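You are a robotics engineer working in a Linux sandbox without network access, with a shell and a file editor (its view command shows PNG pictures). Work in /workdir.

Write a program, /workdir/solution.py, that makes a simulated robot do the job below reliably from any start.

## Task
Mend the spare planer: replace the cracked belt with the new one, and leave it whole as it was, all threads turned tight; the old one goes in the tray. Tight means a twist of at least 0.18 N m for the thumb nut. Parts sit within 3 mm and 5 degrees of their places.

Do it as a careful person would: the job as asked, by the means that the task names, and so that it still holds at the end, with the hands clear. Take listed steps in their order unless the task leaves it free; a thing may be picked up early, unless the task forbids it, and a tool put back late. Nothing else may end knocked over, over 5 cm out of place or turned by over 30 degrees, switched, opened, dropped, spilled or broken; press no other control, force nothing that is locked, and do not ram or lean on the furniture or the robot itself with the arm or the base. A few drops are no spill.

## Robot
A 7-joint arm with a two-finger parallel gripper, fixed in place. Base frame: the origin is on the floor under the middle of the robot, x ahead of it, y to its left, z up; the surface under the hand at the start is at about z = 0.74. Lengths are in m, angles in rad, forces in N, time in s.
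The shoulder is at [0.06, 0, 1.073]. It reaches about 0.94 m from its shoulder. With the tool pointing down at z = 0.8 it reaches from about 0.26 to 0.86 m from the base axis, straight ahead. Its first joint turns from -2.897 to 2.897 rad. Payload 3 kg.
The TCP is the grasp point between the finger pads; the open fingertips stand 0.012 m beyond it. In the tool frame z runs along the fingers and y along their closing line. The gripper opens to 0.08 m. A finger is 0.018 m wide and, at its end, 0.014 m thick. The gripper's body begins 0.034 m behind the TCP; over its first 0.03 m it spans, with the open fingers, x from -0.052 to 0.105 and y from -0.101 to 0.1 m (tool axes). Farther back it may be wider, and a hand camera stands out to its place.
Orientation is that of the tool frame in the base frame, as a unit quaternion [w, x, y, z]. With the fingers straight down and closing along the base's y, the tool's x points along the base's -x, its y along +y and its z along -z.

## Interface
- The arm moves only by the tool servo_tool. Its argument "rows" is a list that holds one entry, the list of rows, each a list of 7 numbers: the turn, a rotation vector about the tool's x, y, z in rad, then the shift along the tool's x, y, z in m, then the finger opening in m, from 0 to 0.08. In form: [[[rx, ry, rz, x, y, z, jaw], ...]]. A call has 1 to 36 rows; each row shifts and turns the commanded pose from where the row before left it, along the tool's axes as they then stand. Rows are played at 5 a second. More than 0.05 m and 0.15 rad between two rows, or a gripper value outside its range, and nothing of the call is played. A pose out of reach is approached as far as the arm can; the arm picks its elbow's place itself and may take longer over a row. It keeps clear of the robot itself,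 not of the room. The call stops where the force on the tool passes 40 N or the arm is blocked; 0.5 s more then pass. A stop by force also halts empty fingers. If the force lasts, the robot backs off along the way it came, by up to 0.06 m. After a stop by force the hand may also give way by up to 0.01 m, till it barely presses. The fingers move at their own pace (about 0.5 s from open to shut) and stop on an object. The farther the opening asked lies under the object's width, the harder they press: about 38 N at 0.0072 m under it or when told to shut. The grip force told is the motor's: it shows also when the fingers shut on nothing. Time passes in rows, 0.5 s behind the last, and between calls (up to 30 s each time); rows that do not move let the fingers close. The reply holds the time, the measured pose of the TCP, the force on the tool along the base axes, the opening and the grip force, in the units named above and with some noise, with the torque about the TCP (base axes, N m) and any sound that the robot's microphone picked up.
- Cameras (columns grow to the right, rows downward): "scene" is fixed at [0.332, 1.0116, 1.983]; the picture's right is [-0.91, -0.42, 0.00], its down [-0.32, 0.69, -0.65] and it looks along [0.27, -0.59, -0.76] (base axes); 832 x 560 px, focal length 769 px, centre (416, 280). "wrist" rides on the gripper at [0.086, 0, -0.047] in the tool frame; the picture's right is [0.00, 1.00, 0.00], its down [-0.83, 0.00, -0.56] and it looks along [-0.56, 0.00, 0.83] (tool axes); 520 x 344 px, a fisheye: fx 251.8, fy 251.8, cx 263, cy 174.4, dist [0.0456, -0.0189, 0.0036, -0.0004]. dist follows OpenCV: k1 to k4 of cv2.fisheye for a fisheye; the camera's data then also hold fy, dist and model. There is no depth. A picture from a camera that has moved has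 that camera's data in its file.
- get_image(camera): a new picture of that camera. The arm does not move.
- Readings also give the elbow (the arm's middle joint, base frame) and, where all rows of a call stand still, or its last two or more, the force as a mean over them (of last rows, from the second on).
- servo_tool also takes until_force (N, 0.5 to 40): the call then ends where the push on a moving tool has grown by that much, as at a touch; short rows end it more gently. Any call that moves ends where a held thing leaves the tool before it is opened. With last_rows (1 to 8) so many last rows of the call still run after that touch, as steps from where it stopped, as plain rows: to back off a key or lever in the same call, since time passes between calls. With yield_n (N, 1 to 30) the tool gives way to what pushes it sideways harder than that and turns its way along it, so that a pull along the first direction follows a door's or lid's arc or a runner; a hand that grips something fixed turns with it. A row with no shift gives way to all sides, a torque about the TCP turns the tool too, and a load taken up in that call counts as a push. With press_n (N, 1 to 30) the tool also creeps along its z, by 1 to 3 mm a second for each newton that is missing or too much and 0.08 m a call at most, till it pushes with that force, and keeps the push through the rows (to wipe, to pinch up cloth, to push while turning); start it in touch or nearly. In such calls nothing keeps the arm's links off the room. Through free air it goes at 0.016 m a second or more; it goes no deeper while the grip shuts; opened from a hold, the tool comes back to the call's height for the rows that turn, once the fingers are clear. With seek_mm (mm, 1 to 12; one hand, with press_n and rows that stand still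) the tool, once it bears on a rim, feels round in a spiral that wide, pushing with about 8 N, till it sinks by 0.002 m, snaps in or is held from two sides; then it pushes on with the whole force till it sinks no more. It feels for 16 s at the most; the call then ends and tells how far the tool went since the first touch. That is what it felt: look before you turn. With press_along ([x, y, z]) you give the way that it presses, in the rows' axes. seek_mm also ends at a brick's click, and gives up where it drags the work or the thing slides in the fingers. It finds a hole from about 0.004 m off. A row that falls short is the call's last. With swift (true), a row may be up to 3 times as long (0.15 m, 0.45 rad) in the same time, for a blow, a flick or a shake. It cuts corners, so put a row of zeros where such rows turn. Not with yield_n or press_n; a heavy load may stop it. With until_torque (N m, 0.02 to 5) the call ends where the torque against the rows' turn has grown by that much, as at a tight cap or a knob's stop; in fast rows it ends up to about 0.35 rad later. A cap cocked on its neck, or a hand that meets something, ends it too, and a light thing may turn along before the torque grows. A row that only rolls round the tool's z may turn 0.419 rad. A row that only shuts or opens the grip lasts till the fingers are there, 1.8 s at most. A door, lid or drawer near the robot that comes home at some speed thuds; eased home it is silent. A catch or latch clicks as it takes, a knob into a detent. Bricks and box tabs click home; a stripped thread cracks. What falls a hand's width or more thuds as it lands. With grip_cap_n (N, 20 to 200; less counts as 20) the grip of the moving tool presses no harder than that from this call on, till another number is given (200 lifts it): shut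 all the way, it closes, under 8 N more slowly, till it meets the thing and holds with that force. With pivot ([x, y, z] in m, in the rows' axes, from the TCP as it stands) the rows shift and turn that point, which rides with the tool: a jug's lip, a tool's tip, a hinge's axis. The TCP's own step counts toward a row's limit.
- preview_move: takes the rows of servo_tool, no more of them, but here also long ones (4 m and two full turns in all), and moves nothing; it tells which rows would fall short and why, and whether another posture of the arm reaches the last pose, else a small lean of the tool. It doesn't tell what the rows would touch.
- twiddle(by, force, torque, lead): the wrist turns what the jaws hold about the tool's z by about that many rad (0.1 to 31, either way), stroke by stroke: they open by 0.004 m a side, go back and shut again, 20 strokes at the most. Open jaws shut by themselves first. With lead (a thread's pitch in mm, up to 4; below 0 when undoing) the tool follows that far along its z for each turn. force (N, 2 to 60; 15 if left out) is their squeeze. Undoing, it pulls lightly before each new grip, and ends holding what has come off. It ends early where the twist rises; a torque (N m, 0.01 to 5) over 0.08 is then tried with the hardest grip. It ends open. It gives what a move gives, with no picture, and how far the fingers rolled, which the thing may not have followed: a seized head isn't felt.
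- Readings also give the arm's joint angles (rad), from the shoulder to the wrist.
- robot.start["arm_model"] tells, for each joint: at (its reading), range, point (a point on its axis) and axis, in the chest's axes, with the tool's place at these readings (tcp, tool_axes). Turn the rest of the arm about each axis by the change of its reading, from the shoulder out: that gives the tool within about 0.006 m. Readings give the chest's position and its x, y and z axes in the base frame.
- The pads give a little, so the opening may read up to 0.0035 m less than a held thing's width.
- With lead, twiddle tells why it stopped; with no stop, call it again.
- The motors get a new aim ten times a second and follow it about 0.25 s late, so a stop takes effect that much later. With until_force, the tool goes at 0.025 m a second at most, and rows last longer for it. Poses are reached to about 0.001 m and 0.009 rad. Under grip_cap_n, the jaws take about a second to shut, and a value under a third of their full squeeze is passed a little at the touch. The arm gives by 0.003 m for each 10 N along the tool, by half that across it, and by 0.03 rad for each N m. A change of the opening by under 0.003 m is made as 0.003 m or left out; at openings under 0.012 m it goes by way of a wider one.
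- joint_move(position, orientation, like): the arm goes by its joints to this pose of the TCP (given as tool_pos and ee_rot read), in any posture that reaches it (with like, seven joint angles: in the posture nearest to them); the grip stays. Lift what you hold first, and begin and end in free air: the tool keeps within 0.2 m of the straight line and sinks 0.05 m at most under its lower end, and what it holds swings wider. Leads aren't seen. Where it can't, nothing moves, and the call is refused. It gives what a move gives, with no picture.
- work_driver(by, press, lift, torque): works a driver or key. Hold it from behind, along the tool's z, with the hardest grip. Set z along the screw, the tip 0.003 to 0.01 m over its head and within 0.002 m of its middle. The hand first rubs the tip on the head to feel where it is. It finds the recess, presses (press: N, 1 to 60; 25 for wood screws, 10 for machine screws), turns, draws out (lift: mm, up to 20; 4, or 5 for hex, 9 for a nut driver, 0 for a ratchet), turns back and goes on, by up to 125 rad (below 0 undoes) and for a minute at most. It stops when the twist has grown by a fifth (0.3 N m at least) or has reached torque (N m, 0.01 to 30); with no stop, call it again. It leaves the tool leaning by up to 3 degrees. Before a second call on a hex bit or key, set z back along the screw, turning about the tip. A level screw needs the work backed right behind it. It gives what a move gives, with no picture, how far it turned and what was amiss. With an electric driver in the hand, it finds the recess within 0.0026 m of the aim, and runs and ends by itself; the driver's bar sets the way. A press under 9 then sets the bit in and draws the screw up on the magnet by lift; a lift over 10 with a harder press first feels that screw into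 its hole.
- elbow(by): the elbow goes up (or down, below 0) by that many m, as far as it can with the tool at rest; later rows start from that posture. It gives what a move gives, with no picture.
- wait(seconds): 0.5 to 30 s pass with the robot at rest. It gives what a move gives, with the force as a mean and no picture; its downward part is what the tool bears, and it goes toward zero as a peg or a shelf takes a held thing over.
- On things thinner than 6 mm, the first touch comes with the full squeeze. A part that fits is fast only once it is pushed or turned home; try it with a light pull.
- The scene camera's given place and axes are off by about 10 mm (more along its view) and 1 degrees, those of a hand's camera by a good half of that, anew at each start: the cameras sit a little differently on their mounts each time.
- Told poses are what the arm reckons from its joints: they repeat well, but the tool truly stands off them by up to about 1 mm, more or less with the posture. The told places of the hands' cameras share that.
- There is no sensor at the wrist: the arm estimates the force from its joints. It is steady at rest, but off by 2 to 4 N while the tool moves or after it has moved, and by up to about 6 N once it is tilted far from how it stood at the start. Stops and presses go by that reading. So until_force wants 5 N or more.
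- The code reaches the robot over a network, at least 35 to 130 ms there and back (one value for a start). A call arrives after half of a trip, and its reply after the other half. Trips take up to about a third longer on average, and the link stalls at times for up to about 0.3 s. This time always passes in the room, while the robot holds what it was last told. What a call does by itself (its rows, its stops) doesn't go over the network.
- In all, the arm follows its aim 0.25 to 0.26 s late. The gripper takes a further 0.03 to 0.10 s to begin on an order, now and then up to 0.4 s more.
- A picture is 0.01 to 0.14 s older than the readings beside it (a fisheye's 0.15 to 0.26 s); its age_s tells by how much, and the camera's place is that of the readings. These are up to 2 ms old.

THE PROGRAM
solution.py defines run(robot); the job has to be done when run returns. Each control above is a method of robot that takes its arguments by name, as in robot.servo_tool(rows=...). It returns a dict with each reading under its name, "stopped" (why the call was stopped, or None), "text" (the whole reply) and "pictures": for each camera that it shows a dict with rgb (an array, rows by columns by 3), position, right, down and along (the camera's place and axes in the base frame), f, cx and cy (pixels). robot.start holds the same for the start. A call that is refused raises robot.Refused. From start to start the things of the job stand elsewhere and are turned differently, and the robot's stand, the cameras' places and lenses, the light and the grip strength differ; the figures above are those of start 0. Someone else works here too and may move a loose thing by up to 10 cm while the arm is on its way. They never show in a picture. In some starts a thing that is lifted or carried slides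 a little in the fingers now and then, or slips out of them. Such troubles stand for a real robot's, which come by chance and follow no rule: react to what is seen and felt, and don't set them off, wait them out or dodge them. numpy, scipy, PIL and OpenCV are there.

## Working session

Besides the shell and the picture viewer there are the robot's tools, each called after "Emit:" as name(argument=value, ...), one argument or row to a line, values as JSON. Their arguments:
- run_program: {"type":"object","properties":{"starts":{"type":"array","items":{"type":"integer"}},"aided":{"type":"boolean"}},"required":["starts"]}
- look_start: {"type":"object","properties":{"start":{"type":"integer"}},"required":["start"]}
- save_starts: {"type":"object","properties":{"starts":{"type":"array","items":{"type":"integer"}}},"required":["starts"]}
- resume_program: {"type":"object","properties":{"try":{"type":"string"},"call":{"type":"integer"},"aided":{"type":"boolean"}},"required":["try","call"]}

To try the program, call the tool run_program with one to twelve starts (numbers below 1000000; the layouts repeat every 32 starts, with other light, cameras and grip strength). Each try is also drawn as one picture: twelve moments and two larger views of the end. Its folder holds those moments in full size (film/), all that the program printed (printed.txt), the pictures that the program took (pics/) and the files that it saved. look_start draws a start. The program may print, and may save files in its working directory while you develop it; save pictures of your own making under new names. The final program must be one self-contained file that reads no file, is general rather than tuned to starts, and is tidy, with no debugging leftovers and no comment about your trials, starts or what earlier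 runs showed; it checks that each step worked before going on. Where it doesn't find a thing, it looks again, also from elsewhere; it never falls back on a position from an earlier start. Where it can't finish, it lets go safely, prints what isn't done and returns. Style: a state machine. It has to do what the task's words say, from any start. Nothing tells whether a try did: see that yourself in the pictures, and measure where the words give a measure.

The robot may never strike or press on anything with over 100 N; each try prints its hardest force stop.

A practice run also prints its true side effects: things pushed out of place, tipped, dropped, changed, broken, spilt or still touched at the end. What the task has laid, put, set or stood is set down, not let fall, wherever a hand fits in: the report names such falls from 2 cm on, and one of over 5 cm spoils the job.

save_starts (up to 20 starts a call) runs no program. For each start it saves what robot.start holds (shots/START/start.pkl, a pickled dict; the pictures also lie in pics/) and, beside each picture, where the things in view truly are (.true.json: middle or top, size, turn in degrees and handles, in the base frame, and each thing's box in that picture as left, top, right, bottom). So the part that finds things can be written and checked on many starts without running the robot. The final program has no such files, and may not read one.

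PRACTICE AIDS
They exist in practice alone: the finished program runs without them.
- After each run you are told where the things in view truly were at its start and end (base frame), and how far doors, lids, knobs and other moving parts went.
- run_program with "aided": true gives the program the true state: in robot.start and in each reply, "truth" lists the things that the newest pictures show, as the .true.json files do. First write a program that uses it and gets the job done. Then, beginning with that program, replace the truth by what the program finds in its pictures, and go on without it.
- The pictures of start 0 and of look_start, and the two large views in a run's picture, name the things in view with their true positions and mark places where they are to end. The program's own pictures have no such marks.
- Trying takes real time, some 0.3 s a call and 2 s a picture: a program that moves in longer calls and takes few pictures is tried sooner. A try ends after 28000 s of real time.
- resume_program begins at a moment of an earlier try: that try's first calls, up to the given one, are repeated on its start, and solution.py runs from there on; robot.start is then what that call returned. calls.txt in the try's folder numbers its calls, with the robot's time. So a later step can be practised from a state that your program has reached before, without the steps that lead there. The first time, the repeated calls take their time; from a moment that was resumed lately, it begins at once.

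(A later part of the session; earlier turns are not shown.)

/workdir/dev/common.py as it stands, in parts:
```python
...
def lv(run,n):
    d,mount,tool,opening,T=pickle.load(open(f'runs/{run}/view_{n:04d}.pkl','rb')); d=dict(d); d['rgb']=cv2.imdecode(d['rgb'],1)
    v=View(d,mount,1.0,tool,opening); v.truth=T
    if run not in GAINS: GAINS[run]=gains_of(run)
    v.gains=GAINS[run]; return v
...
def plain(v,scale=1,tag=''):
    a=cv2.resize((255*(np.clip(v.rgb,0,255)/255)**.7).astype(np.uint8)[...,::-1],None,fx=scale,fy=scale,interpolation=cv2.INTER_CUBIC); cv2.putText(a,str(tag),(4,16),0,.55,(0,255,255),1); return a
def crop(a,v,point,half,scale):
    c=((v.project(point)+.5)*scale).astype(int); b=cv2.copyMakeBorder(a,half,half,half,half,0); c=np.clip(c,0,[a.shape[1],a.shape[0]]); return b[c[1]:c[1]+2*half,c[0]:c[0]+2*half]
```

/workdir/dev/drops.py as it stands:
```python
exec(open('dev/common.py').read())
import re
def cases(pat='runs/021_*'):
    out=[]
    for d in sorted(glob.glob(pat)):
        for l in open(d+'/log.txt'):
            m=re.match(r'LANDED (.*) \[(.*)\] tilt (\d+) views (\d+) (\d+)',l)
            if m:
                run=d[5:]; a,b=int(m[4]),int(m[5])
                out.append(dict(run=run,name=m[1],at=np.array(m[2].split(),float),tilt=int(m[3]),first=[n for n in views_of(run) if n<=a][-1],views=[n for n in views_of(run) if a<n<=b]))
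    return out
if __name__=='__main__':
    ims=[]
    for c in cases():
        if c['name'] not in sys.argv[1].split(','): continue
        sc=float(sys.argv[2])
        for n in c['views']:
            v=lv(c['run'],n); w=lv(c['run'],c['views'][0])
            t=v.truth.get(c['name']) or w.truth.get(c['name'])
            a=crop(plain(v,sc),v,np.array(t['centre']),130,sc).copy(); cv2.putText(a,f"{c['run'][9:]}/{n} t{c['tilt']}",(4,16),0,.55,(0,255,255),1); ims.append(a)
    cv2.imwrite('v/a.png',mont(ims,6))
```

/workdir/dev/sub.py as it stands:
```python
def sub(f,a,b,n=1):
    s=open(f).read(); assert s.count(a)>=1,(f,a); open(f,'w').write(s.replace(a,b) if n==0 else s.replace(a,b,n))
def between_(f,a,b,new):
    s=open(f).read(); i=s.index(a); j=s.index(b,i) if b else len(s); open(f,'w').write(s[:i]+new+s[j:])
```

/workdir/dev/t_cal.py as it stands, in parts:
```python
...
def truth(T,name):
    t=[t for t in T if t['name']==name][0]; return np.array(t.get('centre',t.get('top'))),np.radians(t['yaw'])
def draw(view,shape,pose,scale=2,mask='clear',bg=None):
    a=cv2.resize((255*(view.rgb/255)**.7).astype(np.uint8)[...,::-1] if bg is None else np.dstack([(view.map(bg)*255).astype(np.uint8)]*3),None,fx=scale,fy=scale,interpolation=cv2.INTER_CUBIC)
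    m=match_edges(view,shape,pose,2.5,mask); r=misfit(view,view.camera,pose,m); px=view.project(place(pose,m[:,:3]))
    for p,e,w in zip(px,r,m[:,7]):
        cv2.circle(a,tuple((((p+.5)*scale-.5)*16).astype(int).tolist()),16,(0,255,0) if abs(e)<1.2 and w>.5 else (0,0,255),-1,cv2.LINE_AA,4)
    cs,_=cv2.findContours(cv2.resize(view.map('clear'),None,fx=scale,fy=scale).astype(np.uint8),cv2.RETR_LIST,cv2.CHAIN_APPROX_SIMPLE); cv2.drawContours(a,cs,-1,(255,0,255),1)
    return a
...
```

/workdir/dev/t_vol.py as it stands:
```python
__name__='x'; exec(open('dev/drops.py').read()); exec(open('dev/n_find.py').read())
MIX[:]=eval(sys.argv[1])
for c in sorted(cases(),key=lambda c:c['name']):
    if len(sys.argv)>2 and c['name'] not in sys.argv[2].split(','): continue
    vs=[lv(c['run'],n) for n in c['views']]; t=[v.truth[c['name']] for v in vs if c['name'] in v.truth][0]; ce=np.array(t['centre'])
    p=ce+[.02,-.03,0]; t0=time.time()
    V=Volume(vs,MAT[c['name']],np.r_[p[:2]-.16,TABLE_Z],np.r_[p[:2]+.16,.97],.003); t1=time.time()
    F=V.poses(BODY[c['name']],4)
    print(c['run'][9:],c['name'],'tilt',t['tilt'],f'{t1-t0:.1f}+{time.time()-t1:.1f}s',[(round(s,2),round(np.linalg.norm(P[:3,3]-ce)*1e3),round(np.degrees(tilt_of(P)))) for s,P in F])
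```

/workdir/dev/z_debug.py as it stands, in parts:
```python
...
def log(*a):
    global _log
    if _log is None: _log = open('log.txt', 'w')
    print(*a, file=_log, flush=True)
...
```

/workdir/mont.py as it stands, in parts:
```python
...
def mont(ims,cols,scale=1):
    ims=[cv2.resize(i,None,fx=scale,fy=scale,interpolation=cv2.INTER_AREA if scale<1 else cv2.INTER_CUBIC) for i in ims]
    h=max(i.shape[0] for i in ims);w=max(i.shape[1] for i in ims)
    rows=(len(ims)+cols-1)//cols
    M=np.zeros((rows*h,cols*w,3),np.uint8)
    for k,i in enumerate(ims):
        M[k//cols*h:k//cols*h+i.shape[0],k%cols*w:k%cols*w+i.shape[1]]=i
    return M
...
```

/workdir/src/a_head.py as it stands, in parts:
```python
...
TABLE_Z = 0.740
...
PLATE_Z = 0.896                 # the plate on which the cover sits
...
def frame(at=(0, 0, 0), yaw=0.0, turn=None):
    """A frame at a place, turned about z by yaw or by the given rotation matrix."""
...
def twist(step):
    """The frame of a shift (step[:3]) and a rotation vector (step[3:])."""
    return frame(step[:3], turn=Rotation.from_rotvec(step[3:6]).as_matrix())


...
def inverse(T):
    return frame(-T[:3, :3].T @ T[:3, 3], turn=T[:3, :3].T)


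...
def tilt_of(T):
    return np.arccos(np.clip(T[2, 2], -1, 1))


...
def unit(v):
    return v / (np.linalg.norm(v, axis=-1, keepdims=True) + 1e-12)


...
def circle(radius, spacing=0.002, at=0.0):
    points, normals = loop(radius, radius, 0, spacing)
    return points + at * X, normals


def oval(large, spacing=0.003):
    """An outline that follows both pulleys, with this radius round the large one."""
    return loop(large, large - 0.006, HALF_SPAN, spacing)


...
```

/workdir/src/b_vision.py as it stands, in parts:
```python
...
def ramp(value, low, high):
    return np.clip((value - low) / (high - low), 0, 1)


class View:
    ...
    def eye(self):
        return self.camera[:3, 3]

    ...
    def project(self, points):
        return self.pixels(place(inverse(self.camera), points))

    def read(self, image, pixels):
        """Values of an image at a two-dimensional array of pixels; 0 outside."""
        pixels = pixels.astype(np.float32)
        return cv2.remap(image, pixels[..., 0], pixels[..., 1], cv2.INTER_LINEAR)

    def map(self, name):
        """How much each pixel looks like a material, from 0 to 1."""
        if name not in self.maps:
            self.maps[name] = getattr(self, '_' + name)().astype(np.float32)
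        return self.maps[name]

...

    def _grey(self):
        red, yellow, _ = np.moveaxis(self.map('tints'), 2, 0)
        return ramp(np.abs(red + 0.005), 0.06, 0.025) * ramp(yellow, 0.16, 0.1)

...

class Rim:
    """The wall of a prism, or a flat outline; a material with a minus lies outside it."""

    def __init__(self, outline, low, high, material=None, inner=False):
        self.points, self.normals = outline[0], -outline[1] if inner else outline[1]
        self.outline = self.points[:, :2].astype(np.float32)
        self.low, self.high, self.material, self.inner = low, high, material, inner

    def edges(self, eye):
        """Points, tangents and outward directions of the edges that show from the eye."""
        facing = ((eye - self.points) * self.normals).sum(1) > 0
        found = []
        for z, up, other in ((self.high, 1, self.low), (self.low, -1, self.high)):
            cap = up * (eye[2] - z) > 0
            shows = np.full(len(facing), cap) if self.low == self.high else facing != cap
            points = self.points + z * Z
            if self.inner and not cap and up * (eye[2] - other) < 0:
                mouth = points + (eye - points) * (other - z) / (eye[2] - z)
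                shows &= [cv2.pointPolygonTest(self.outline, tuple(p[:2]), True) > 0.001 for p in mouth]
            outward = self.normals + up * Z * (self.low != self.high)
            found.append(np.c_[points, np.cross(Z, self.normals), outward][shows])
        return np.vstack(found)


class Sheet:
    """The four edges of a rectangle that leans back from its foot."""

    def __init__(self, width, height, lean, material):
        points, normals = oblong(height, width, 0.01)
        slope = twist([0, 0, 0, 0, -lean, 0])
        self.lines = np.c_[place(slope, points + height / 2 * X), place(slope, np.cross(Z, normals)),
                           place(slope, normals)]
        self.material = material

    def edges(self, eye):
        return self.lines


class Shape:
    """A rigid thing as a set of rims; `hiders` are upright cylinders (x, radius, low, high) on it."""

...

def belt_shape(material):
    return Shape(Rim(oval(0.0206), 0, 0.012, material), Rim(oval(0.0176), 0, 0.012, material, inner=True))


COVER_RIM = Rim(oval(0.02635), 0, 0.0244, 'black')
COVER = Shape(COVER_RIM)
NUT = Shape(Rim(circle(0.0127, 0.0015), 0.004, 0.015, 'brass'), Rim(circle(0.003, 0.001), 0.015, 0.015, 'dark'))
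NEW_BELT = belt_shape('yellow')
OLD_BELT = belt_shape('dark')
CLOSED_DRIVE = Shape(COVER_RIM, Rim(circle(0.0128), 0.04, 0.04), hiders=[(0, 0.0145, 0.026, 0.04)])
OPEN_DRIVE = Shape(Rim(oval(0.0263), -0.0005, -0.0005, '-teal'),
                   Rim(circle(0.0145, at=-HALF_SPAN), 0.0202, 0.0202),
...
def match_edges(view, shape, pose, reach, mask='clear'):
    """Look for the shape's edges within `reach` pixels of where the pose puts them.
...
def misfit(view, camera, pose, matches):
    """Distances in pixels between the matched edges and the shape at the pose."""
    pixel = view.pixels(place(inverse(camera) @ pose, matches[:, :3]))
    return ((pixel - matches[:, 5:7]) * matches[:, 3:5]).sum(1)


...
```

```bash
cd /workdir && python3 - <<'E'
__name__='x'
exec(open('dev/drops.py').read())
for c in sorted(cases(),key=lambda c:c['name']): print(c)
E
python3 dev/t_vol.py "[.5,.5,0]"; python3 dev/drops.py "belt,cracked belt" 1.5
```

```text
{'run': '021_start10', 'name': 'belt', 'at': array([-135.,  248.,    6.]), 'tilt': 0, 'first': 149, 'views': [152, 155, 158]}
{'run': '021_start11', 'name': 'belt', 'at': array([-66., 156.,  18.]), 'tilt': 90, 'first': 122, 'views': [125, 128, 131]}
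{'run': '021_start13', 'name': 'belt', 'at': array([-228., -127.,   17.]), 'tilt': 48, 'first': 122, 'views': [125, 128, 131]}
{'run': '021_start9', 'name': 'belt', 'at': array([-264.,   94.,    6.]), 'tilt': 180, 'first': 131, 'views': [134, 137, 140]}
{'run': '021_start10', 'name': 'belt cover', 'at': array([-159., -126.,   12.]), 'tilt': 0, 'first': 90, 'views': [93, 96, 99]}
{'run': '021_start11', 'name': 'belt cover', 'at': array([-255., -118.,   12.]), 'tilt': 0, 'first': 75, 'views': [78, 81, 84]}
{'run': '021_start13', 'name': 'belt cover', 'at': array([-154., -116.,   12.]), 'tilt': 0, 'first': 83, 'views': [86, 89, 92]}
{'run': '021_start14', 'name': 'belt cover', 'at': array([ -8., -17., 179.]), 'tilt': 28, 'first': 84, 'views': [87, 90, 93]}
{'run': '021_start15', 'name': 'belt cover', 'at': array([ -94., -153.,   12.]), 'tilt': 0, 'first': 84, 'views': [87, 90, 93]}
{'run': '021_start16', 'name': 'belt cover', 'at': array([-281., -147.,   12.]), 'tilt': 180, 'first': 83, 'views': [86, 89, 92]}
{'run': '021_start7', 'name': 'belt cover', 'at': array([  1.,  -3., 168.]), 'tilt': 0, 'first': 83, 'views': [86, 89, 92]}
{'run': '021_start8', 'name': 'belt cover', 'at': array([  1.,  -4., 173.]), 'tilt': 0, 'first': 83, 'views': [86, 89, 92]}
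{'run': '021_start9', 'name': 'belt cover', 'at': array([-204.,  -93.,   12.]), 'tilt': 180, 'first': 83, 'views': [86, 89, 92]}
{'run': '021_start10', 'name': 'cracked belt', 'at': array([-95.,  14.,   6.]), 'tilt': 180, 'first': 114, 'views': [117, 120, 123]}
{'run': '021_start11', 'name': 'cracked belt', 'at': array([ -5.,  -8., 179.]), 'tilt': 29, 'first': 99, 'views': [102, 105, 108]}
{'run': '021_start16', 'name': 'cracked belt', 'at': array([-82.,  21.,   6.]), 'tilt': 180, 'first': 107, 'views': [110, 113, 116]}
{'run': '021_start9', 'name': 'cracked belt', 'at': array([-252., -276.,    6.]), 'tilt': 0, 'first': 107, 'views': [110, 113, 116]}
{'run': '021_start10', 'name': 'thumb nut', 'at': array([-13.,   0., 191.]), 'tilt': 29, 'first': 66, 'views': [69, 72, 75]}
{'run': '021_start13', 'name': 'thumb nut', 'at': array([-72.,  22.,   7.]), 'tilt': 180, 'first': 59, 'views': [62, 65, 68]}
{'run': '021_start14', 'name': 'thumb nut', 'at': array([-212.,  108.,   12.]), 'tilt': 90, 'first': 60, 'views': [63, 66, 69]}
{'run': '021_start15', 'name': 'thumb nut', 'at': array([-128.,   -6.,    7.]), 'tilt': 0, 'first': 60, 'views': [63, 66, 69]}
{'run': '021_start16', 'name': 'thumb nut', 'at': array([-86.,  -7.,   7.]), 'tilt': 0, 'first': 59, 'views': [62, 65, 68]}
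{'run': '021_start7', 'name': 'thumb nut', 'at': array([-303.,  -37.,    7.]), 'tilt': 0, 'first': 59, 'views': [62, 65, 68]}
{'run': '021_start8', 'name': 'thumb nut', 'at': array([-167.,   -2.,    7.]), 'tilt': 180, 'first': 59, 'views': [62, 65, 68]}
{'run': '021_start9', 'name': 'thumb nut', 'at': array([ -1.,   1., 194.]), 'tilt': 0, 'first': 59, 'views': [62, 65, 68]}
10 belt tilt 0 0.3+0.3s [(0.99, 4, 5), (0.83, 7, 15), (0.65, 6, 4)]
11 belt tilt 90 0.2+0.2s [(0.4, 20, 8), (0.4, 20, 21), (0.39, 23, 20), (0.38, 27, 17)]
13 belt tilt 48 0.2+0.2s [(0.83, 2, 41), (0.7, 7, 42), (0.62, 10, 38), (0.6, 16, 2)]
9 belt tilt 180 0.2+0.2s [(0.99, 4, 6), (0.69, 6, 5), (0.64, 14, 9)]
10 belt cover tilt 0 0.2+0.2s [(0.85, 7, 6), (0.83, 3, 20), (0.81, 7, 2)]
11 belt cover tilt 0 0.2+0.2s [(0.96, 8, 23), (0.95, 8, 39)]
13 belt cover tilt 0 0.2+0.2s [(0.97, 2, 2), (0.96, 5, 22), (0.95, 5, 17), (0.93, 11, 7)]
14 belt cover tilt 28 0.2+0.2s [(0.97, 6, 9), (0.96, 10, 30), (0.96, 7, 18), (0.95, 4, 34)]
15 belt cover tilt 0 0.2+0.2s [(0.88, 5, 1), (0.87, 6, 21), (0.84, 5, 4)]
16 belt cover tilt 180 0.2+0.2s [(0.96, 9, 26), (0.95, 6, 15), (0.95, 7, 10), (0.93, 8, 7)]
7 belt cover tilt 0 0.2+0.2s [(0.99, 8, 17), (0.99, 5, 7), (0.99, 1, 27), (0.98, 5, 44)]
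8 belt cover tilt 0 0.2+0.2s [(1.0, 8, 27), (1.0, 8, 23), (0.98, 4, 22), (0.98, 6, 10)]
9 belt cover tilt 180 0.2+0.2s [(0.87, 7, 21), (0.86, 6, 2), (0.81, 7, 3)]
10 cracked belt tilt 180 0.2+0.3s [(0.28, 3, 6), (0.21, 147, 39), (0.2, 149, 16), (0.2, 157, 68)]
11 cracked belt tilt 29 0.2+0.3s [(0.25, 154, 61), (0.25, 148, 123), (0.25, 147, 106), (0.24, 156, 44)]
16 cracked belt tilt 180 0.2+0.3s [(0.29, 4, 7), (0.26, 15, 26), (0.24, 116, 90), (0.22, 21, 29)]
9 cracked belt tilt 0 0.2+0.3s [(0.36, 179, 36), (0.36, 182, 40), (0.31, 167, 37), (0.29, 170, 52)]
10 thumb nut tilt 29 0.2+0.1s [(1.0, 5, 19), (1.0, 10, 50), (1.0, 8, 24), (1.0, 1, 33)]
13 thumb nut tilt 180 0.2+0.1s [(1.0, 3, 16), (1.0, 6, 5), (1.0, 2, 15), (1.0, 4, 25)]
14 thumb nut tilt 90 0.2+0.1s [(0.89, 3, 29), (0.87, 1, 24), (0.87, 1, 40), (0.87, 3, 55)]
15 thumb nut tilt 0 0.2+0.1s [(1.0, 3, 24), (1.0, 4, 1), (1.0, 2, 38), (1.0, 2, 37)]
16 thumb nut tilt 0 0.2+0.1s [(1.0, 6, 12), (1.0, 5, 27), (1.0, 4, 10), (1.0, 6, 28)]
7 thumb nut tilt 0 0.2+0.1s [(1.0, 2, 1), (1.0, 4, 42), (1.0, 3, 19), (1.0, 4, 21)]
8 thumb nut tilt 180 0.2+0.1s [(1.0, 2, 2), (1.0, 2, 19), (1.0, 4, 25), (1.0, 2, 142)]
9 thumb nut tilt 0 0.2+0.1s [(1.0, 4, 40), (1.0, 4, 22), (1.0, 4, 28), (1.0, 2, 43)]
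```

View /workdir/v/a.png

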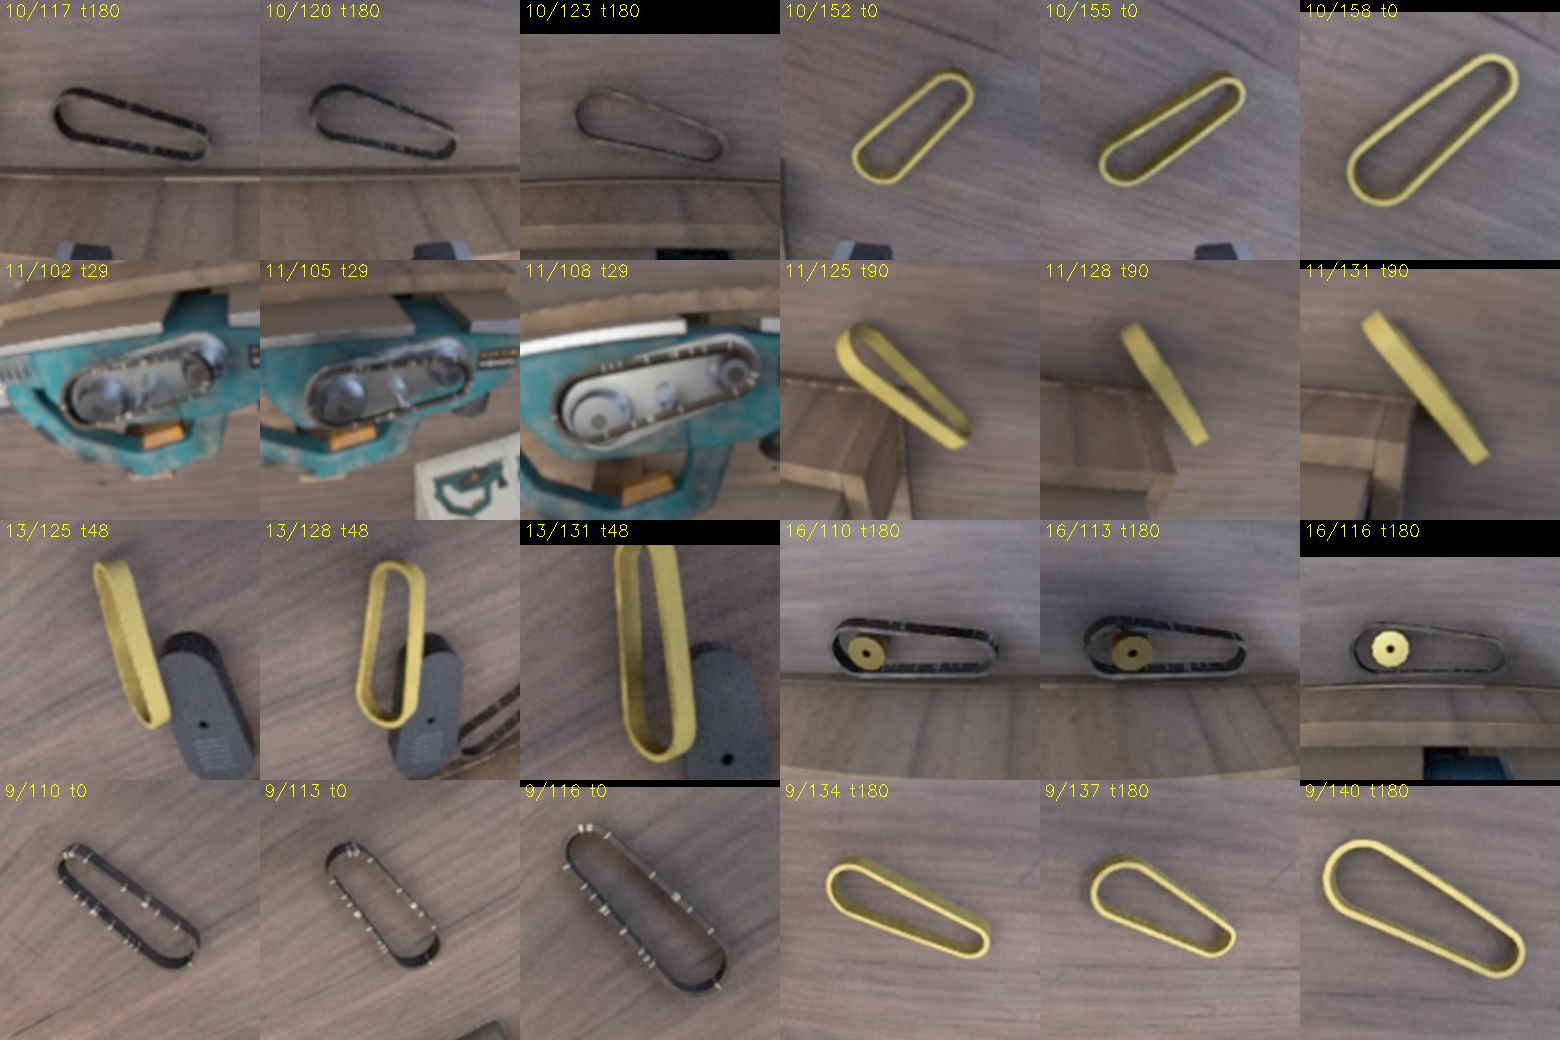

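```bash
cd /workdir && cat > dev/t_m.py <<'E'
__name__='x'; exec(open('dev/drops.py').read())
ims=[]
for c in cases():
    k=(c['name'],c['run'][9:])
    if k in [('belt cover','9'),('belt cover','16'),('belt cover','14'),('belt cover','8'),('thumb nut','13'),('thumb nut','14'),('thumb nut','10'),('thumb nut','16')]:
        sc=1.7 if 'cover' in k[0] else 5
        for n in c['views']:
            v=lv(c['run'],n); w=lv(c['run'],c['views'][0]); t=v.truth.get(c['name']) or w.truth.get(c['name'])
            a=crop(plain(v,sc),v,np.array(t['centre']),130,sc).copy(); cv2.putText(a,f"{c['run'][9:]}/{n} t{c['tilt']}",(4,16),0,.55,(0,255,255),1); ims.append(a)
cv2.imwrite('v/a.png',mont(ims,6))
E
python3 dev/t_m.py; sed -n 1,20p dev/t_cal.py
```

```text
import pickle,glob,sys,time
exec(open('src/a_head.py').read()+open('src/b_vision.py').read())
sys.path.insert(0,'.'); from mont import mont
def ld(f,mount=None,cam='wrist'):
    d=pickle.load(open(f,'rb')); q=d['ee_rot']
    tool=frame(d['tool_pos'],turn=Rotation.from_quat([*q[1:],q[0]]).as_matrix())
    return View(d['pictures'][cam],mount,tool,d['opening'])
def truth(T,name):
    t=[t for t in T if t['name']==name][0]; return np.array(t.get('centre',t.get('top'))),np.radians(t['yaw'])
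def draw(view,shape,pose,scale=2,mask='clear',bg=None):
    a=cv2.resize((255*(view.rgb/255)**.7).astype(np.uint8)[...,::-1] if bg is None else np.dstack([(view.map(bg)*255).astype(np.uint8)]*3),None,fx=scale,fy=scale,interpolation=cv2.INTER_CUBIC)
    m=match_edges(view,shape,pose,2.5,mask); r=misfit(view,view.camera,pose,m); px=view.project(place(pose,m[:,:3]))
    for p,e,w in zip(px,r,m[:,7]):
        cv2.circle(a,tuple((((p+.5)*scale-.5)*16).astype(int).tolist()),16,(0,255,0) if abs(e)<1.2 and w>.5 else (0,0,255),-1,cv2.LINE_AA,4)
    cs,_=cv2.findContours(cv2.resize(view.map('clear'),None,fx=scale,fy=scale).astype(np.uint8),cv2.RETR_LIST,cv2.CHAIN_APPROX_SIMPLE); cv2.drawContours(a,cs,-1,(255,0,255),1)
    return a
if __name__=='__main__':
  ims=[]
  for s in (0,2,9,12,21,28,29,31):
    t0=time.time()
```

View /workdir/v/a.png

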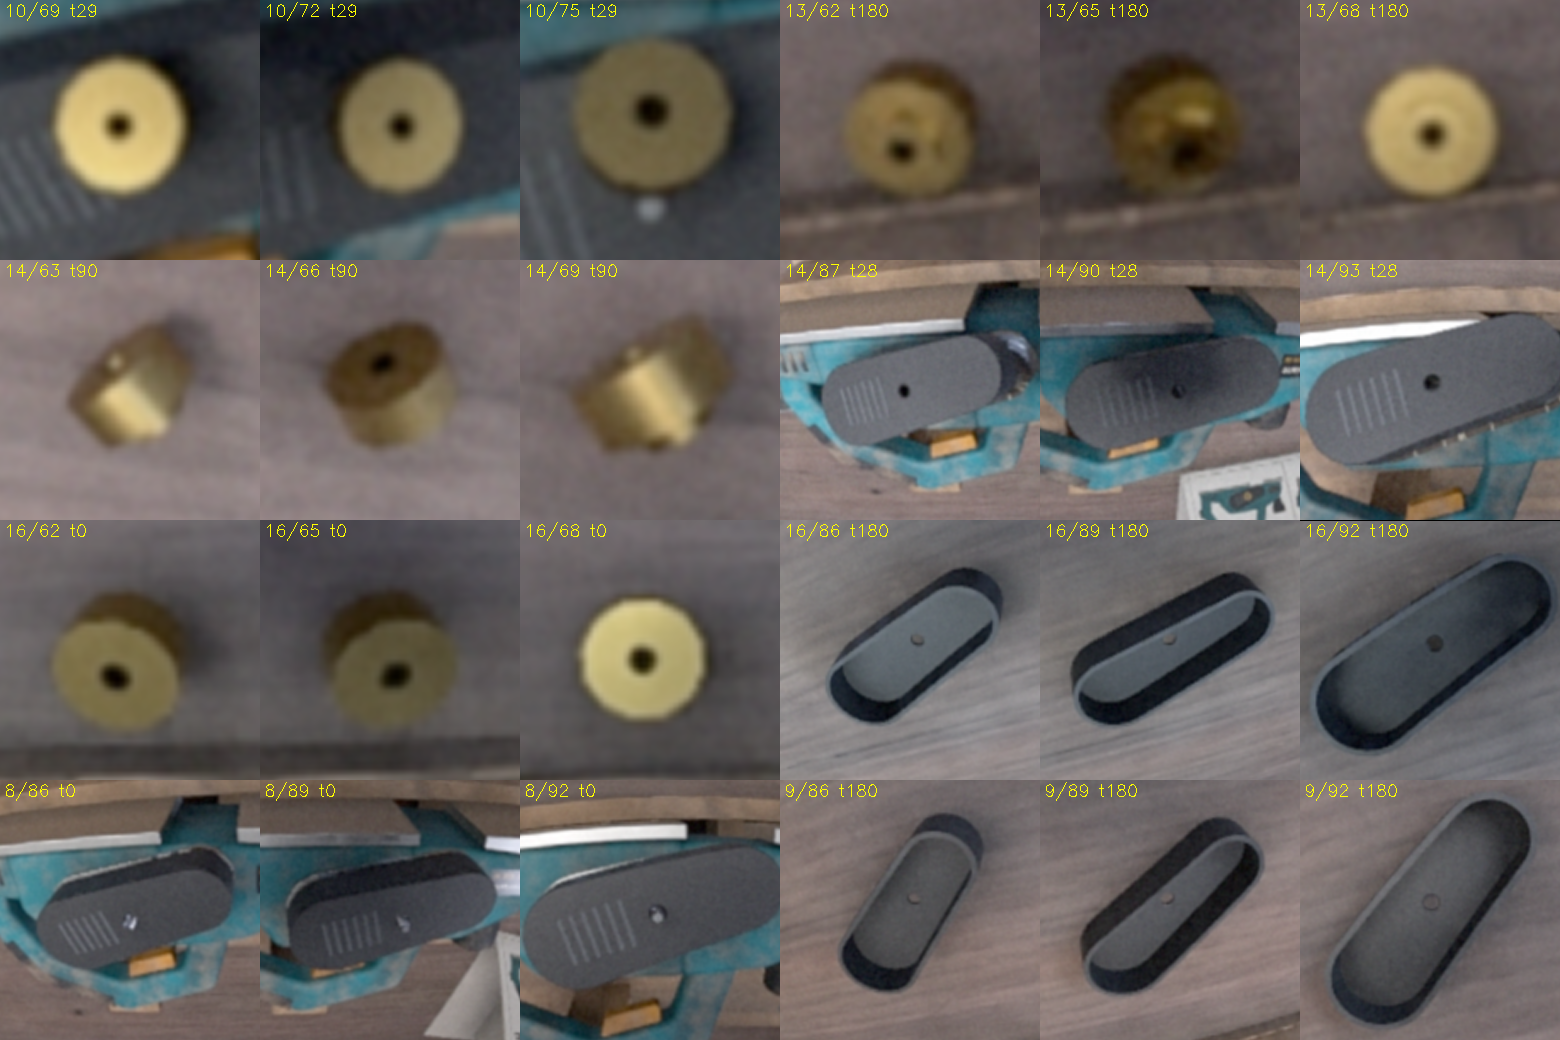

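```bash
cd /workdir && cp -r src dev/src_v2 && python3 - <<'E'
exec(open('dev/sub.py').read())
f='src/b_vision.py'
sub(f,'''    """The wall of a prism, or a flat outline; a material with a minus lies outside it."""

    def __init__(self, outline, low, high, material=None, inner=False):
''','''    """The wall of a prism, or a flat outline; a material with a minus lies outside it.

    With `side` 1 it shows only from above, with -1 only from below.
    """

    def __init__(self, outline, low, high, material=None, inner=False, side=0):
''')
sub(f,"self.low, self.high, self.material, self.inner = low, high, material, inner\n","self.low, self.high, self.material, self.inner, self.side = low, high, material, inner, side\n")
sub(f,'''        facing = ((eye - self.points) * self.normals).sum(1) > 0
''','''        if self.side and self.side * unit(eye - self.high * Z)[2] < 0.25:
            return np.zeros((0, 9))
        facing = ((eye - self.points) * self.normals).sum(1) > 0
''')
sub(f,'''COVER = Shape(COVER_RIM)
NUT = Shape(Rim(circle(0.0127, 0.0015), 0.004, 0.015, 'brass'), Rim(circle(0.003, 0.001), 0.015, 0.015, 'dark'))
''','''COVER = Shape(COVER_RIM, Rim(oval(0.0238), 0, 0.0224, inner=True, side=-1),
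              Rim(circle(0.0037, 0.0015), 0.0244, 0.0244, side=1), Rim(circle(0.0037, 0.0015), 0.0224, 0.0224, side=-1))
NUT = Shape(Rim(circle(0.0127, 0.0015), 0.004, 0.015, 'brass'), Rim(circle(0.003, 0.001), 0.015, 0.015, 'dark', side=1),
            Rim(circle(0.003, 0.001), 0, 0, 'dark', side=-1))
''')
sub(f,'''    def _grey(self):''','''    def _streak(self):
        """Narrow bands that are darker than what lies on both sides of them."""
        level = np.log(self.map('tints')[..., 2] + 10)
        disc = cv2.getStructuringElement(cv2.MORPH_ELLIPSE, (15, 15))
        return ramp(cv2.morphologyEx(level, cv2.MORPH_BLACKHAT, disc), 0.05, 0.35) * (0.4 + 0.6 * self.map('black'))

    def _grey(self):''')
E
cat > dev/n_find.py <<'E'
class Volume:
    """How much each cell of a box over the table looks like a material in three views at once."""

    CELL = 0.003

    def __init__(self, views, material, centre, radius):
        self.low, high = np.r_[centre[:2] - radius, TABLE_Z], np.r_[centre[:2] + radius, PLATE_Z + 0.08]
        self.points = np.stack(np.meshgrid(*map(np.arange, self.low, high, [self.CELL] * 3), indexing='ij'), -1)
        rows = self.points.reshape(len(self.points), -1, 3)
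        likes = [view.read(view.map(material) * view.map('clear'), view.project(rows)) for view in views]
        self.values = np.tensordot(MIX, np.sort(likes, 0), 1).reshape(self.points.shape[:3])

    def at(self, points):
        cells = np.clip(((points - self.low) / self.CELL + 0.5).astype(np.int32), 0, np.array(self.values.shape) - 1)
        return self.values[cells[..., 0], cells[..., 1], cells[..., 2]]

    def score(self, body, turns, places):
        figure, ground = (points @ turns.swapaxes(-1, -2) + places[..., None, :] for points in (body.figure, body.ground))
        sunk = ramp(TABLE_Z - figure[..., 2].min(-1), 0.002, 0.01)
        return self.at(figure).mean(-1) - self.at(ground).mean(-1) - sunk

    def poses(self, body, count, tries=40000):
        """Poses of the body's middle that fit well: random ones, bettered by small changes."""
        random = np.random.default_rng(0)
        odds = np.maximum(self.values - ndimage.uniform_filter(self.values, (15, 15, 1)), 1e-4).ravel() ** 2
        seeds = random.choice(self.points.reshape(-1, 3), tries, p=odds / odds.sum())
        angles = random.normal(size=(tries, 3)) * random.choice([(9, 0.02, 0.02), (9, 0.15, 0.4), (9, 0.15, 2), (9, 0.6, 0.6)], tries)
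        turns = Rotation.from_euler('ZYX', angles).as_matrix()
        places = seeds - np.einsum('nij,nj->ni', turns, random.choice(body.figure, tries))
        scores = self.score(body, turns, places)
        for keep, step in zip((500, 400, 300, 200, 150, 100, 80, 60), (6, 5, 4, 3, 3, 2, 2, 1)):
            best = unlike(scores, turns, places)[:keep]
            noise = random.normal(size=(len(best), 40, 6)) * step * [0.001, 0.001, 0.001, 0.05, 0.02, 0.02]
            noise[:, 0] = 0
            turns = turns[best, None] @ Rotation.from_rotvec(noise[..., 3:].reshape(-1, 3)).as_matrix().reshape(-1, 40, 3, 3)
            places = places[best, None] + noise[..., :3]
            scores = self.score(body, turns, places)
            pick = np.arange(len(best)), scores.argmax(1)
            turns, places, scores = turns[pick], places[pick], scores[pick]
        found=[]
        for k in np.argsort(-scores):
            if len(found) < count and sum(np.linalg.norm(places[k] - other[:3, 3]) < 0.03 for _, other in found) < PER:
                if all(np.linalg.norm(places[k] - other[:3, 3]) > 0.008 or abs(turns[k][:, 2] @ other[:3, 2]) < 0.97 for _, other in found):
                    found.append((scores[k], frame(places[k], turn=turns[k])))
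        return found

def unlike(scores, turns, places):
    """Indices of the best pose in each cell of place and tilt, best first."""
    order = np.argsort(-scores)
    cells = np.c_[places / 0.02, 3 * turns[:, :, 2] * np.sign(turns[:, 2:, 2])].round()[order]
    return order[np.sort(np.unique(cells, axis=0, return_index=True)[1])]

def at_heights(outline, *heights):
    return np.vstack([outline[0] + z * Z for z in heights])

class Body:
    def __init__(self, shape, material, middle, figure, ground, flips):
        self.shape, self.material, self.middle = shape, material, frame(middle)
        self.figure, self.ground = figure - middle, ground - middle
        self.flips = [twist(np.r_[0,0,0,flip]) for flip in flips]

    def fit(self, views, guess):
        pose, _ = fit(views, self.shape, guess @ inverse(self.middle), (0.01,)*3+(0.2,)*3, (7, 5, 3, 2), about=guess)
        return pose, merit(views, self.shape, pose)

    def search(self, views, centre, radius):
        out=[]
        for score, guess in Volume(views, self.material, centre, radius).poses(self, COUNT):
            if score > 0.1:
                pose, m = max((self.fit(views, guess @ flip) for flip in self.flips), key=lambda f: f[1][0])
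                out.append((m[0], m[1], score, pose))
        return sorted(out, key=lambda f: -f[0])

def merit(views, shape, pose):
    t=[]
    for view in views:
        matches = match_edges(view, shape, pose, 2.5)
        t.append(((matches[:, 7] * (np.abs(misfit(view, view.camera, pose, matches)) < 1.2)).sum(), len(matches)))
    t=np.array(t); return (t[:,0]-.4*t[:,1]).sum(), (t[:,0]/np.maximum(t[:,1],20)).round(2)

def belt_body(shape, material):
    return Body(shape, material, [-.003,0,.006], at_heights(oval(.019,.012),.003,.009), np.vstack([at_heights(oval(.028,.016),.006),at_heights(oval(.010,.016),.006)]), [0*Z, np.pi*Z])
HT=[0*Z,np.pi*X,np.pi*Y,np.pi*Z]
AX=[np.array(p,float) for p in product((-1,0,1),repeat=3) if any(p)]
BODY={'belt':belt_body(NEW_BELT,'yellow'),'cracked belt':belt_body(OLD_BELT,'streak'),
 'belt cover':Body(COVER,'black',[-.003,0,.012],at_heights(oval(.022,.016),.003,.021),np.vstack([at_heights(oval(.033,.012),.012)]),HT),
 'thumb nut':Body(NUT,'brass',[0,0,.0095],at_heights(circle(.0095,.008),.006,.013),at_heights(circle(.018,.01),.0095),[unit(np.cross(Z,a)+1e-9*X)*np.arccos(unit(a)[2]) for a in AX])}
from scipy import ndimage
MIX=[.4,.5,.1]; COUNT=8; PER=3
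E
cat > dev/t_vol.py <<'E'
__name__='x'; exec(open('dev/drops.py').read()); exec(open('dev/n_find.py').read())
exec(sys.argv[1]); ims=[]
for c in sorted(cases(),key=lambda c:c['name']):
    if len(sys.argv)>2 and c['name'] not in sys.argv[2].split(','): continue
    vs=[lv(c['run'],n) for n in c['views']]; t=[v.truth[c['name']] for v in vs if c['name'] in v.truth][0]; ce=np.array(t['centre'])
    p=ce+[.02,-.03,0]; t0=time.time(); B=BODY[c['name']]
    F=B.search(vs,p,.16)
    print(c['run'][9:],c['name'],'tilt',t['tilt'],f'{time.time()-t0:.1f}s',[(round(m),b.tolist(),round(s,2),round(np.linalg.norm((P@B.middle)[:3,3]-ce)*1e3),round(np.degrees(tilt_of(P)))) for m,b,s,P in F[:3]])
E
python3 dev/t_vol.py "pass"
```

```text
10 belt tilt 0 1.4s [(197, [0.63, 0.95, 0.77], 0.59, 1, 1), (197, [0.63, 0.95, 0.77], 0.49, 1, 1), (196, [0.62, 0.95, 0.77], 0.96, 1, 0)]
11 belt tilt 90 1.2s [(15, [0.44, 0.46, 0.4], 0.36, 4, 80), (7, [0.87, 0.21, 0.18], 0.34, 19, 14), (7, [0.86, 0.21, 0.18], 0.33, 19, 14)]
13 belt tilt 48 1.2s [(215, [0.63, 0.97, 0.97], 0.7, 1, 48), (214, [0.63, 0.97, 0.97], 0.7, 1, 48), (41, [0.43, 0.45, 0.57], 0.43, 13, 45)]
9 belt tilt 180 1.3s [(241, [0.97, 0.81, 0.82], 0.96, 1, 1), (240, [0.97, 0.81, 0.82], 0.65, 1, 1), (239, [0.97, 0.81, 0.81], 0.97, 1, 1)]
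10 belt cover tilt 0 1.5s [(142, [0.86, 0.91, 0.64], 0.65, 1, 1), (141, [0.85, 0.9, 0.65], 0.67, 1, 1), (140, [0.86, 0.9, 0.64], 0.8, 1, 1)]
11 belt cover tilt 0 1.5s [(190, [0.98, 0.99, 0.82], 0.94, 1, 1), (77, [0.82, 0.59, 0.43], 0.8, 3, 16), (33, [0.77, 0.4, 0.3], 0.72, 1, 26)]
13 belt cover tilt 0 1.5s [(178, [1.0, 0.89, 0.87], 0.89, 1, 1), (177, [1.0, 0.88, 0.87], 0.7, 1, 1), (-1, [0.24, 0.43, 0.52], 0.7, 17, 11)]
14 belt cover tilt 28 1.5s [(161, [0.82, 0.9, 0.83], 0.65, 1, 28), (158, [0.82, 0.89, 0.82], 0.94, 1, 28), (158, [0.81, 0.88, 0.83], 0.87, 1, 28)]
15 belt cover tilt 0 1.6s [(182, [0.9, 0.9, 0.94], 0.84, 1, 1), (96, [0.62, 0.68, 0.71], 0.65, 0, 54), (47, [0.39, 0.48, 0.73], 0.75, 2, 34)]
16 belt cover tilt 180 1.5s [(113, [0.64, 0.84, 0.67], 0.94, 7, 25), (78, [0.51, 0.64, 0.71], 0.78, 2, 4), (73, [0.44, 0.58, 0.78], 0.77, 5, 1)]
7 belt cover tilt 0 1.5s [(171, [0.75, 0.66, 0.63], 0.94, 1, 173), (101, [0.68, 0.66, 0.71], 0.9, 0, 50), (18, [0.42, 0.24, 0.7], 0.84, 5, 29)]
8 belt cover tilt 0 1.6s [(192, [0.78, 0.62, 0.71], 0.96, 1, 175), (190, [0.75, 0.66, 0.69], 0.94, 1, 175), (157, [0.9, 0.64, 0.97], 0.85, 1, 1)]
9 belt cover tilt 180 1.5s [(176, [0.64, 0.6, 0.79], 0.76, 3, 178), (155, [0.52, 0.73, 0.68], 0.83, 2, 177), (147, [0.53, 0.75, 0.62], 0.81, 2, 177)]
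10 cracked belt tilt 180 1.2s [(34, [0.52, 0.47, 0.41], 0.35, 5, 16), (-39, [0.29, 0.39, 0.19], 0.27, 152, 3), (-55, [0.23, 0.27, 0.37], 0.28, 144, 63)]
11 cracked belt tilt 29 1.2s [(99, [0.4, 0.65, 0.73], 0.25, 1, 28), (90, [0.35, 0.63, 0.73], 0.3, 1, 28), (83, [0.33, 0.64, 0.7], 0.26, 1, 28)]
16 cracked belt tilt 180 1.1s [(39, [0.53, 0.5, 0.41], 0.3, 3, 7), (6, [0.58, 0.41, 0.24], 0.21, 12, 30), (-3, [0.44, 0.54, 0.21], 0.18, 8, 43)]
9 cracked belt tilt 0 1.2s [(27, [0.51, 0.59, 0.26], 0.35, 3, 12), (-29, [0.39, 0.3, 0.27], 0.38, 178, 71), (-49, [0.4, 0.19, 0.16], 0.35, 178, 134)]
10 thumb nut tilt 29 3.5s [(93, [0.78, 0.74, 0.97], 1.0, 4, 19), (92, [0.79, 0.72, 0.96], 1.0, 4, 18), (91, [1.0, 0.69, 0.76], 1.0, 4, 33)]
13 thumb nut tilt 180 1.8s [(101, [0.94, 0.66, 1.0], 1.0, 1, 178), (101, [0.94, 0.66, 1.0], 0.99, 1, 179), (100, [0.94, 0.65, 1.0], 0.99, 2, 179)]
14 thumb nut tilt 90 1.7s [(80, [0.62, 0.98, 0.81], 0.74, 1, 90), (78, [0.62, 0.97, 0.79], 0.77, 1, 90), (77, [0.6, 0.97, 0.79], 0.74, 1, 90)]
15 thumb nut tilt 0 1.8s [(127, [1.0, 1.0, 0.96], 1.0, 2, 6), (126, [0.99, 0.96, 1.0], 1.0, 2, 10), (118, [0.9, 0.93, 1.0], 1.0, 1, 169)]
16 thumb nut tilt 0 1.7s [(126, [0.94, 1.0, 1.0], 0.99, 3, 4), (126, [0.94, 1.0, 1.0], 0.99, 3, 3), (126, [0.94, 1.0, 1.0], 0.99, 3, 3)]
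7 thumb nut tilt 0 1.7s [(122, [0.94, 0.95, 1.0], 1.0, 2, 3), (120, [0.93, 0.94, 1.0], 1.0, 2, 4), (117, [0.89, 0.93, 1.0], 1.0, 2, 5)]
8 thumb nut tilt 180 1.7s [(118, [1.0, 1.0, 0.83], 1.0, 2, 179), (118, [1.0, 1.0, 0.83], 1.0, 2, 180), (118, [1.0, 1.0, 0.83], 0.99, 2, 180)]
9 thumb nut tilt 0 3.8s [(116, [1.0, 0.96, 0.85], 0.54, 3, 1), (115, [1.0, 0.96, 0.83], 0.99, 3, 1), (115, [1.0, 0.96, 0.83], 0.99, 3, 1)]
```

```bash
cd /workdir && python3 - <<'E'
exec(open('dev/sub.py').read())
f='src/b_vision.py'
between_(f,'class Rim:','class Sheet:','''class Rim:
    """The contour of a prism, or a flat outline; a material with a minus lies outside it.

    With `side` 1 it shows only from above, with -1 only from below.
    """

    def __init__(self, outline, low, high, material=None, inner=False, side=0):
        self.points, self.normals = outline[0], -outline[1] if inner else outline[1]
        self.low, self.high, self.material, self.inner, self.side = low, high, material, inner, side

    def showing(self, facing, cap, up):
        """Which points of the upper or lower edge show, and the directions that lead off the material there."""
        if self.low == self.high:
            return np.full(len(facing), cap), self.normals
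        return (facing > 0) != cap, self.normals + up * Z

    def edges(self, eye):
        """Points, tangents and outward directions of the edges that show from the eye."""
        if self.side and self.side * unit(eye - self.high * Z)[2] < 0.25:
            return np.zeros((0, 9))
        facing = (unit(eye - self.points) * self.normals).sum(1)
        found = []
        for z, up, other in ((self.high, 1, self.low), (self.low, -1, self.high)):
            cap = up * (eye[2] - z) > 0
            shows, outward = self.showing(facing, cap, up)
            points = self.points + z * Z
            if self.inner and not cap:
                mouth = points + (eye - points) * min((other - z) / (eye[2] - z - 1e-9 * up), 1)
                shows &= (mouth @ self.normals.T - (self.points * self.normals).sum(1)).min(1) > 0.001
            found.append(np.c_[points, np.cross(Z, self.normals), outward][shows])
        return np.vstack(found)


class Wall(Rim):
    """The side of a prism, as a band that is darker than the faces next to it."""

    def showing(self, facing, cap, up):
        return facing > 0.15, np.tile(up * Z, (len(facing), 1))


''')
between_(f,'def belt_shape','CLOSED_DRIVE =','''COVER_RIM = Rim(oval(0.02635), 0, 0.0244, 'black')
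COVER = Shape(COVER_RIM, Wall(oval(0.0238), 0, 0.0224, 'dark', inner=True, side=-1))
NUT = Shape(Rim(circle(0.0127, 0.0015), 0.004, 0.015, 'brass'), Rim(circle(0.003, 0.001), 0.015, 0.015, 'dark', side=1),
            Rim(circle(0.003, 0.001), 0, 0, 'dark', side=-1))
NEW_BELT = Shape(Rim(oval(0.0206), 0, 0.012, 'yellow'), Rim(oval(0.0176), 0, 0.012, 'yellow', inner=True))
OLD_BELT = Shape(Wall(oval(0.0206), 0, 0.012, 'dark'), Wall(oval(0.0176), 0, 0.012, 'dark', inner=True))
''')
E
python3 dev/t_vol.py "pass" "belt,cracked belt,belt cover"
```

```text
10 belt tilt 0 1.1s [(199, [0.63, 0.95, 0.77], 0.49, 1, 1), (197, [0.62, 0.95, 0.76], 0.42, 1, 1), (197, [0.63, 0.94, 0.77], 0.59, 1, 1)]
11 belt tilt 90 1.0s [(15, [0.44, 0.46, 0.4], 0.36, 4, 80), (6, [0.86, 0.21, 0.17], 0.34, 19, 14), (6, [0.86, 0.21, 0.17], 0.33, 19, 14)]
13 belt tilt 48 1.0s [(215, [0.63, 0.97, 0.97], 0.7, 1, 48), (215, [0.63, 0.97, 0.97], 0.7, 1, 48), (41, [0.43, 0.45, 0.57], 0.43, 13, 45)]
9 belt tilt 180 1.0s [(241, [0.97, 0.81, 0.82], 0.96, 1, 1), (240, [0.97, 0.81, 0.82], 0.65, 1, 1), (239, [0.97, 0.81, 0.81], 0.97, 1, 1)]
10 belt cover tilt 0 1.2s [(136, [0.88, 0.98, 0.68], 0.65, 1, 2), (136, [0.89, 0.98, 0.67], 0.8, 1, 2), (135, [0.88, 0.98, 0.67], 0.67, 1, 2)]
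11 belt cover tilt 0 1.2s [(160, [0.98, 0.99, 0.8], 0.94, 1, 1), (88, [0.93, 0.63, 0.49], 0.8, 3, 15), (59, [0.83, 0.56, 0.37], 0.55, 10, 50)]
13 belt cover tilt 0 1.2s [(143, [1.0, 0.89, 0.77], 0.89, 1, 2), (143, [1.0, 0.88, 0.77], 0.7, 1, 2), (142, [1.0, 0.88, 0.77], 0.7, 1, 3)]
14 belt cover tilt 28 1.2s [(133, [0.79, 0.89, 0.82], 0.65, 1, 28), (131, [0.79, 0.89, 0.8], 0.94, 1, 28), (131, [0.79, 0.88, 0.81], 0.87, 1, 28)]
15 belt cover tilt 0 1.2s [(155, [0.9, 0.88, 0.93], 0.84, 1, 1), (102, [0.67, 0.74, 0.78], 0.65, 0, 54), (66, [0.23, 0.77, 0.84], 0.75, 3, 25)]
16 belt cover tilt 180 1.2s [(189, [0.72, 0.7, 0.69], 0.78, 1, 179), (186, [0.71, 0.7, 0.68], 0.77, 1, 179), (109, [0.7, 0.87, 0.69], 0.94, 7, 26)]
7 belt cover tilt 0 1.2s [(123, [0.84, 0.78, 0.78], 0.94, 1, 5), (109, [0.67, 0.77, 0.83], 0.9, 0, 52), (38, [0.46, 0.31, 0.81], 0.84, 4, 32)]
8 belt cover tilt 0 1.1s [(147, [0.93, 0.71, 0.99], 0.85, 1, 1), (143, [0.9, 0.7, 0.99], 0.7, 2, 1), (72, [0.81, 0.42, 0.66], 0.63, 3, 44)]
9 belt cover tilt 180 1.1s [(176, [0.66, 0.7, 0.76], 0.81, 2, 179), (175, [0.66, 0.7, 0.76], 0.83, 2, 179), (172, [0.64, 0.7, 0.75], 0.76, 2, 179)]
10 cracked belt tilt 180 0.9s [(228, [0.98, 0.97, 0.89], 0.35, 2, 0), (-21, [0.17, 0.35, 0.34], 0.28, 147, 39), (-47, [0.13, 0.3, 0.26], 0.24, 141, 39)]
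11 cracked belt tilt 29 1.0s [(101, [0.9, 0.72, 0.9], 0.3, 1, 27), (59, [0.47, 0.64, 0.79], 0.26, 2, 20), (45, [0.62, 0.65, 0.58], 0.25, 3, 37)]
16 cracked belt tilt 180 0.9s [(205, [0.93, 0.91, 0.83], 0.3, 1, 0), (46, [0.49, 0.64, 0.36], 0.18, 5, 55), (39, [0.58, 0.44, 0.5], 0.21, 5, 23)]
9 cracked belt tilt 0 0.9s [(172, [0.98, 0.94, 0.83], 0.35, 1, 0), (2, [0.44, 0.46, 0.27], 0.38, 177, 90), (-26, [0.37, 0.31, 0.11], 0.35, 174, 125)]
```

```bash
cd /workdir && cat > dev/t_m.py <<'E'
__name__='x'; exec(open('dev/drops.py').read()); exec(open('dev/n_find.py').read())
c=[c for c in cases() if c['name']=='belt' and c['run'][9:]=='11'][0]
vs=[lv(c['run'],n) for n in c['views']]; t=vs[0].truth['belt']; ce=np.array(t['centre']); print(t)
B=BODY['belt']; F=B.search(vs,ce,.16); P=F[0][3]
ims=[crop(draw(v,B.shape,P,3),v,ce,200,3) for v in vs]
best=max((B.fit(vs,P@B.middle@twist(np.r_[0,0,0,a,b,0])@fl) for a in (-.3,0,.3) for b in (-.1,0,.1) for fl in B.flips),key=lambda f:f[1][0]); print(best[1],np.degrees(tilt_of(best[0])))
P=best[0]
for i in range(3): P,m=B.fit(vs,P@B.middle); print(m)
ims+=[crop(draw(v,B.shape,P,3),v,ce,200,3) for v in vs]
cv2.imwrite('v/a.png',mont(ims,3))
E
python3 dev/t_m.py
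```

```text
{'name': 'belt', 'centre': [0.676, 0.089, 0.758], 'size': [0.117, 0.041, 0.012], 'yaw': -135.0, 'tilt': 90, 'foot_top_z': [0.733, 0.783]}
(8.633698767423624, array([0.87, 0.21, 0.18])) 13.792267599253915
(6.541242873668665, array([0.85, 0.21, 0.18]))
(5.573090007901186, array([0.86, 0.21, 0.17]))
(8.637101820111269, array([0.86, 0.21, 0.19]))
```

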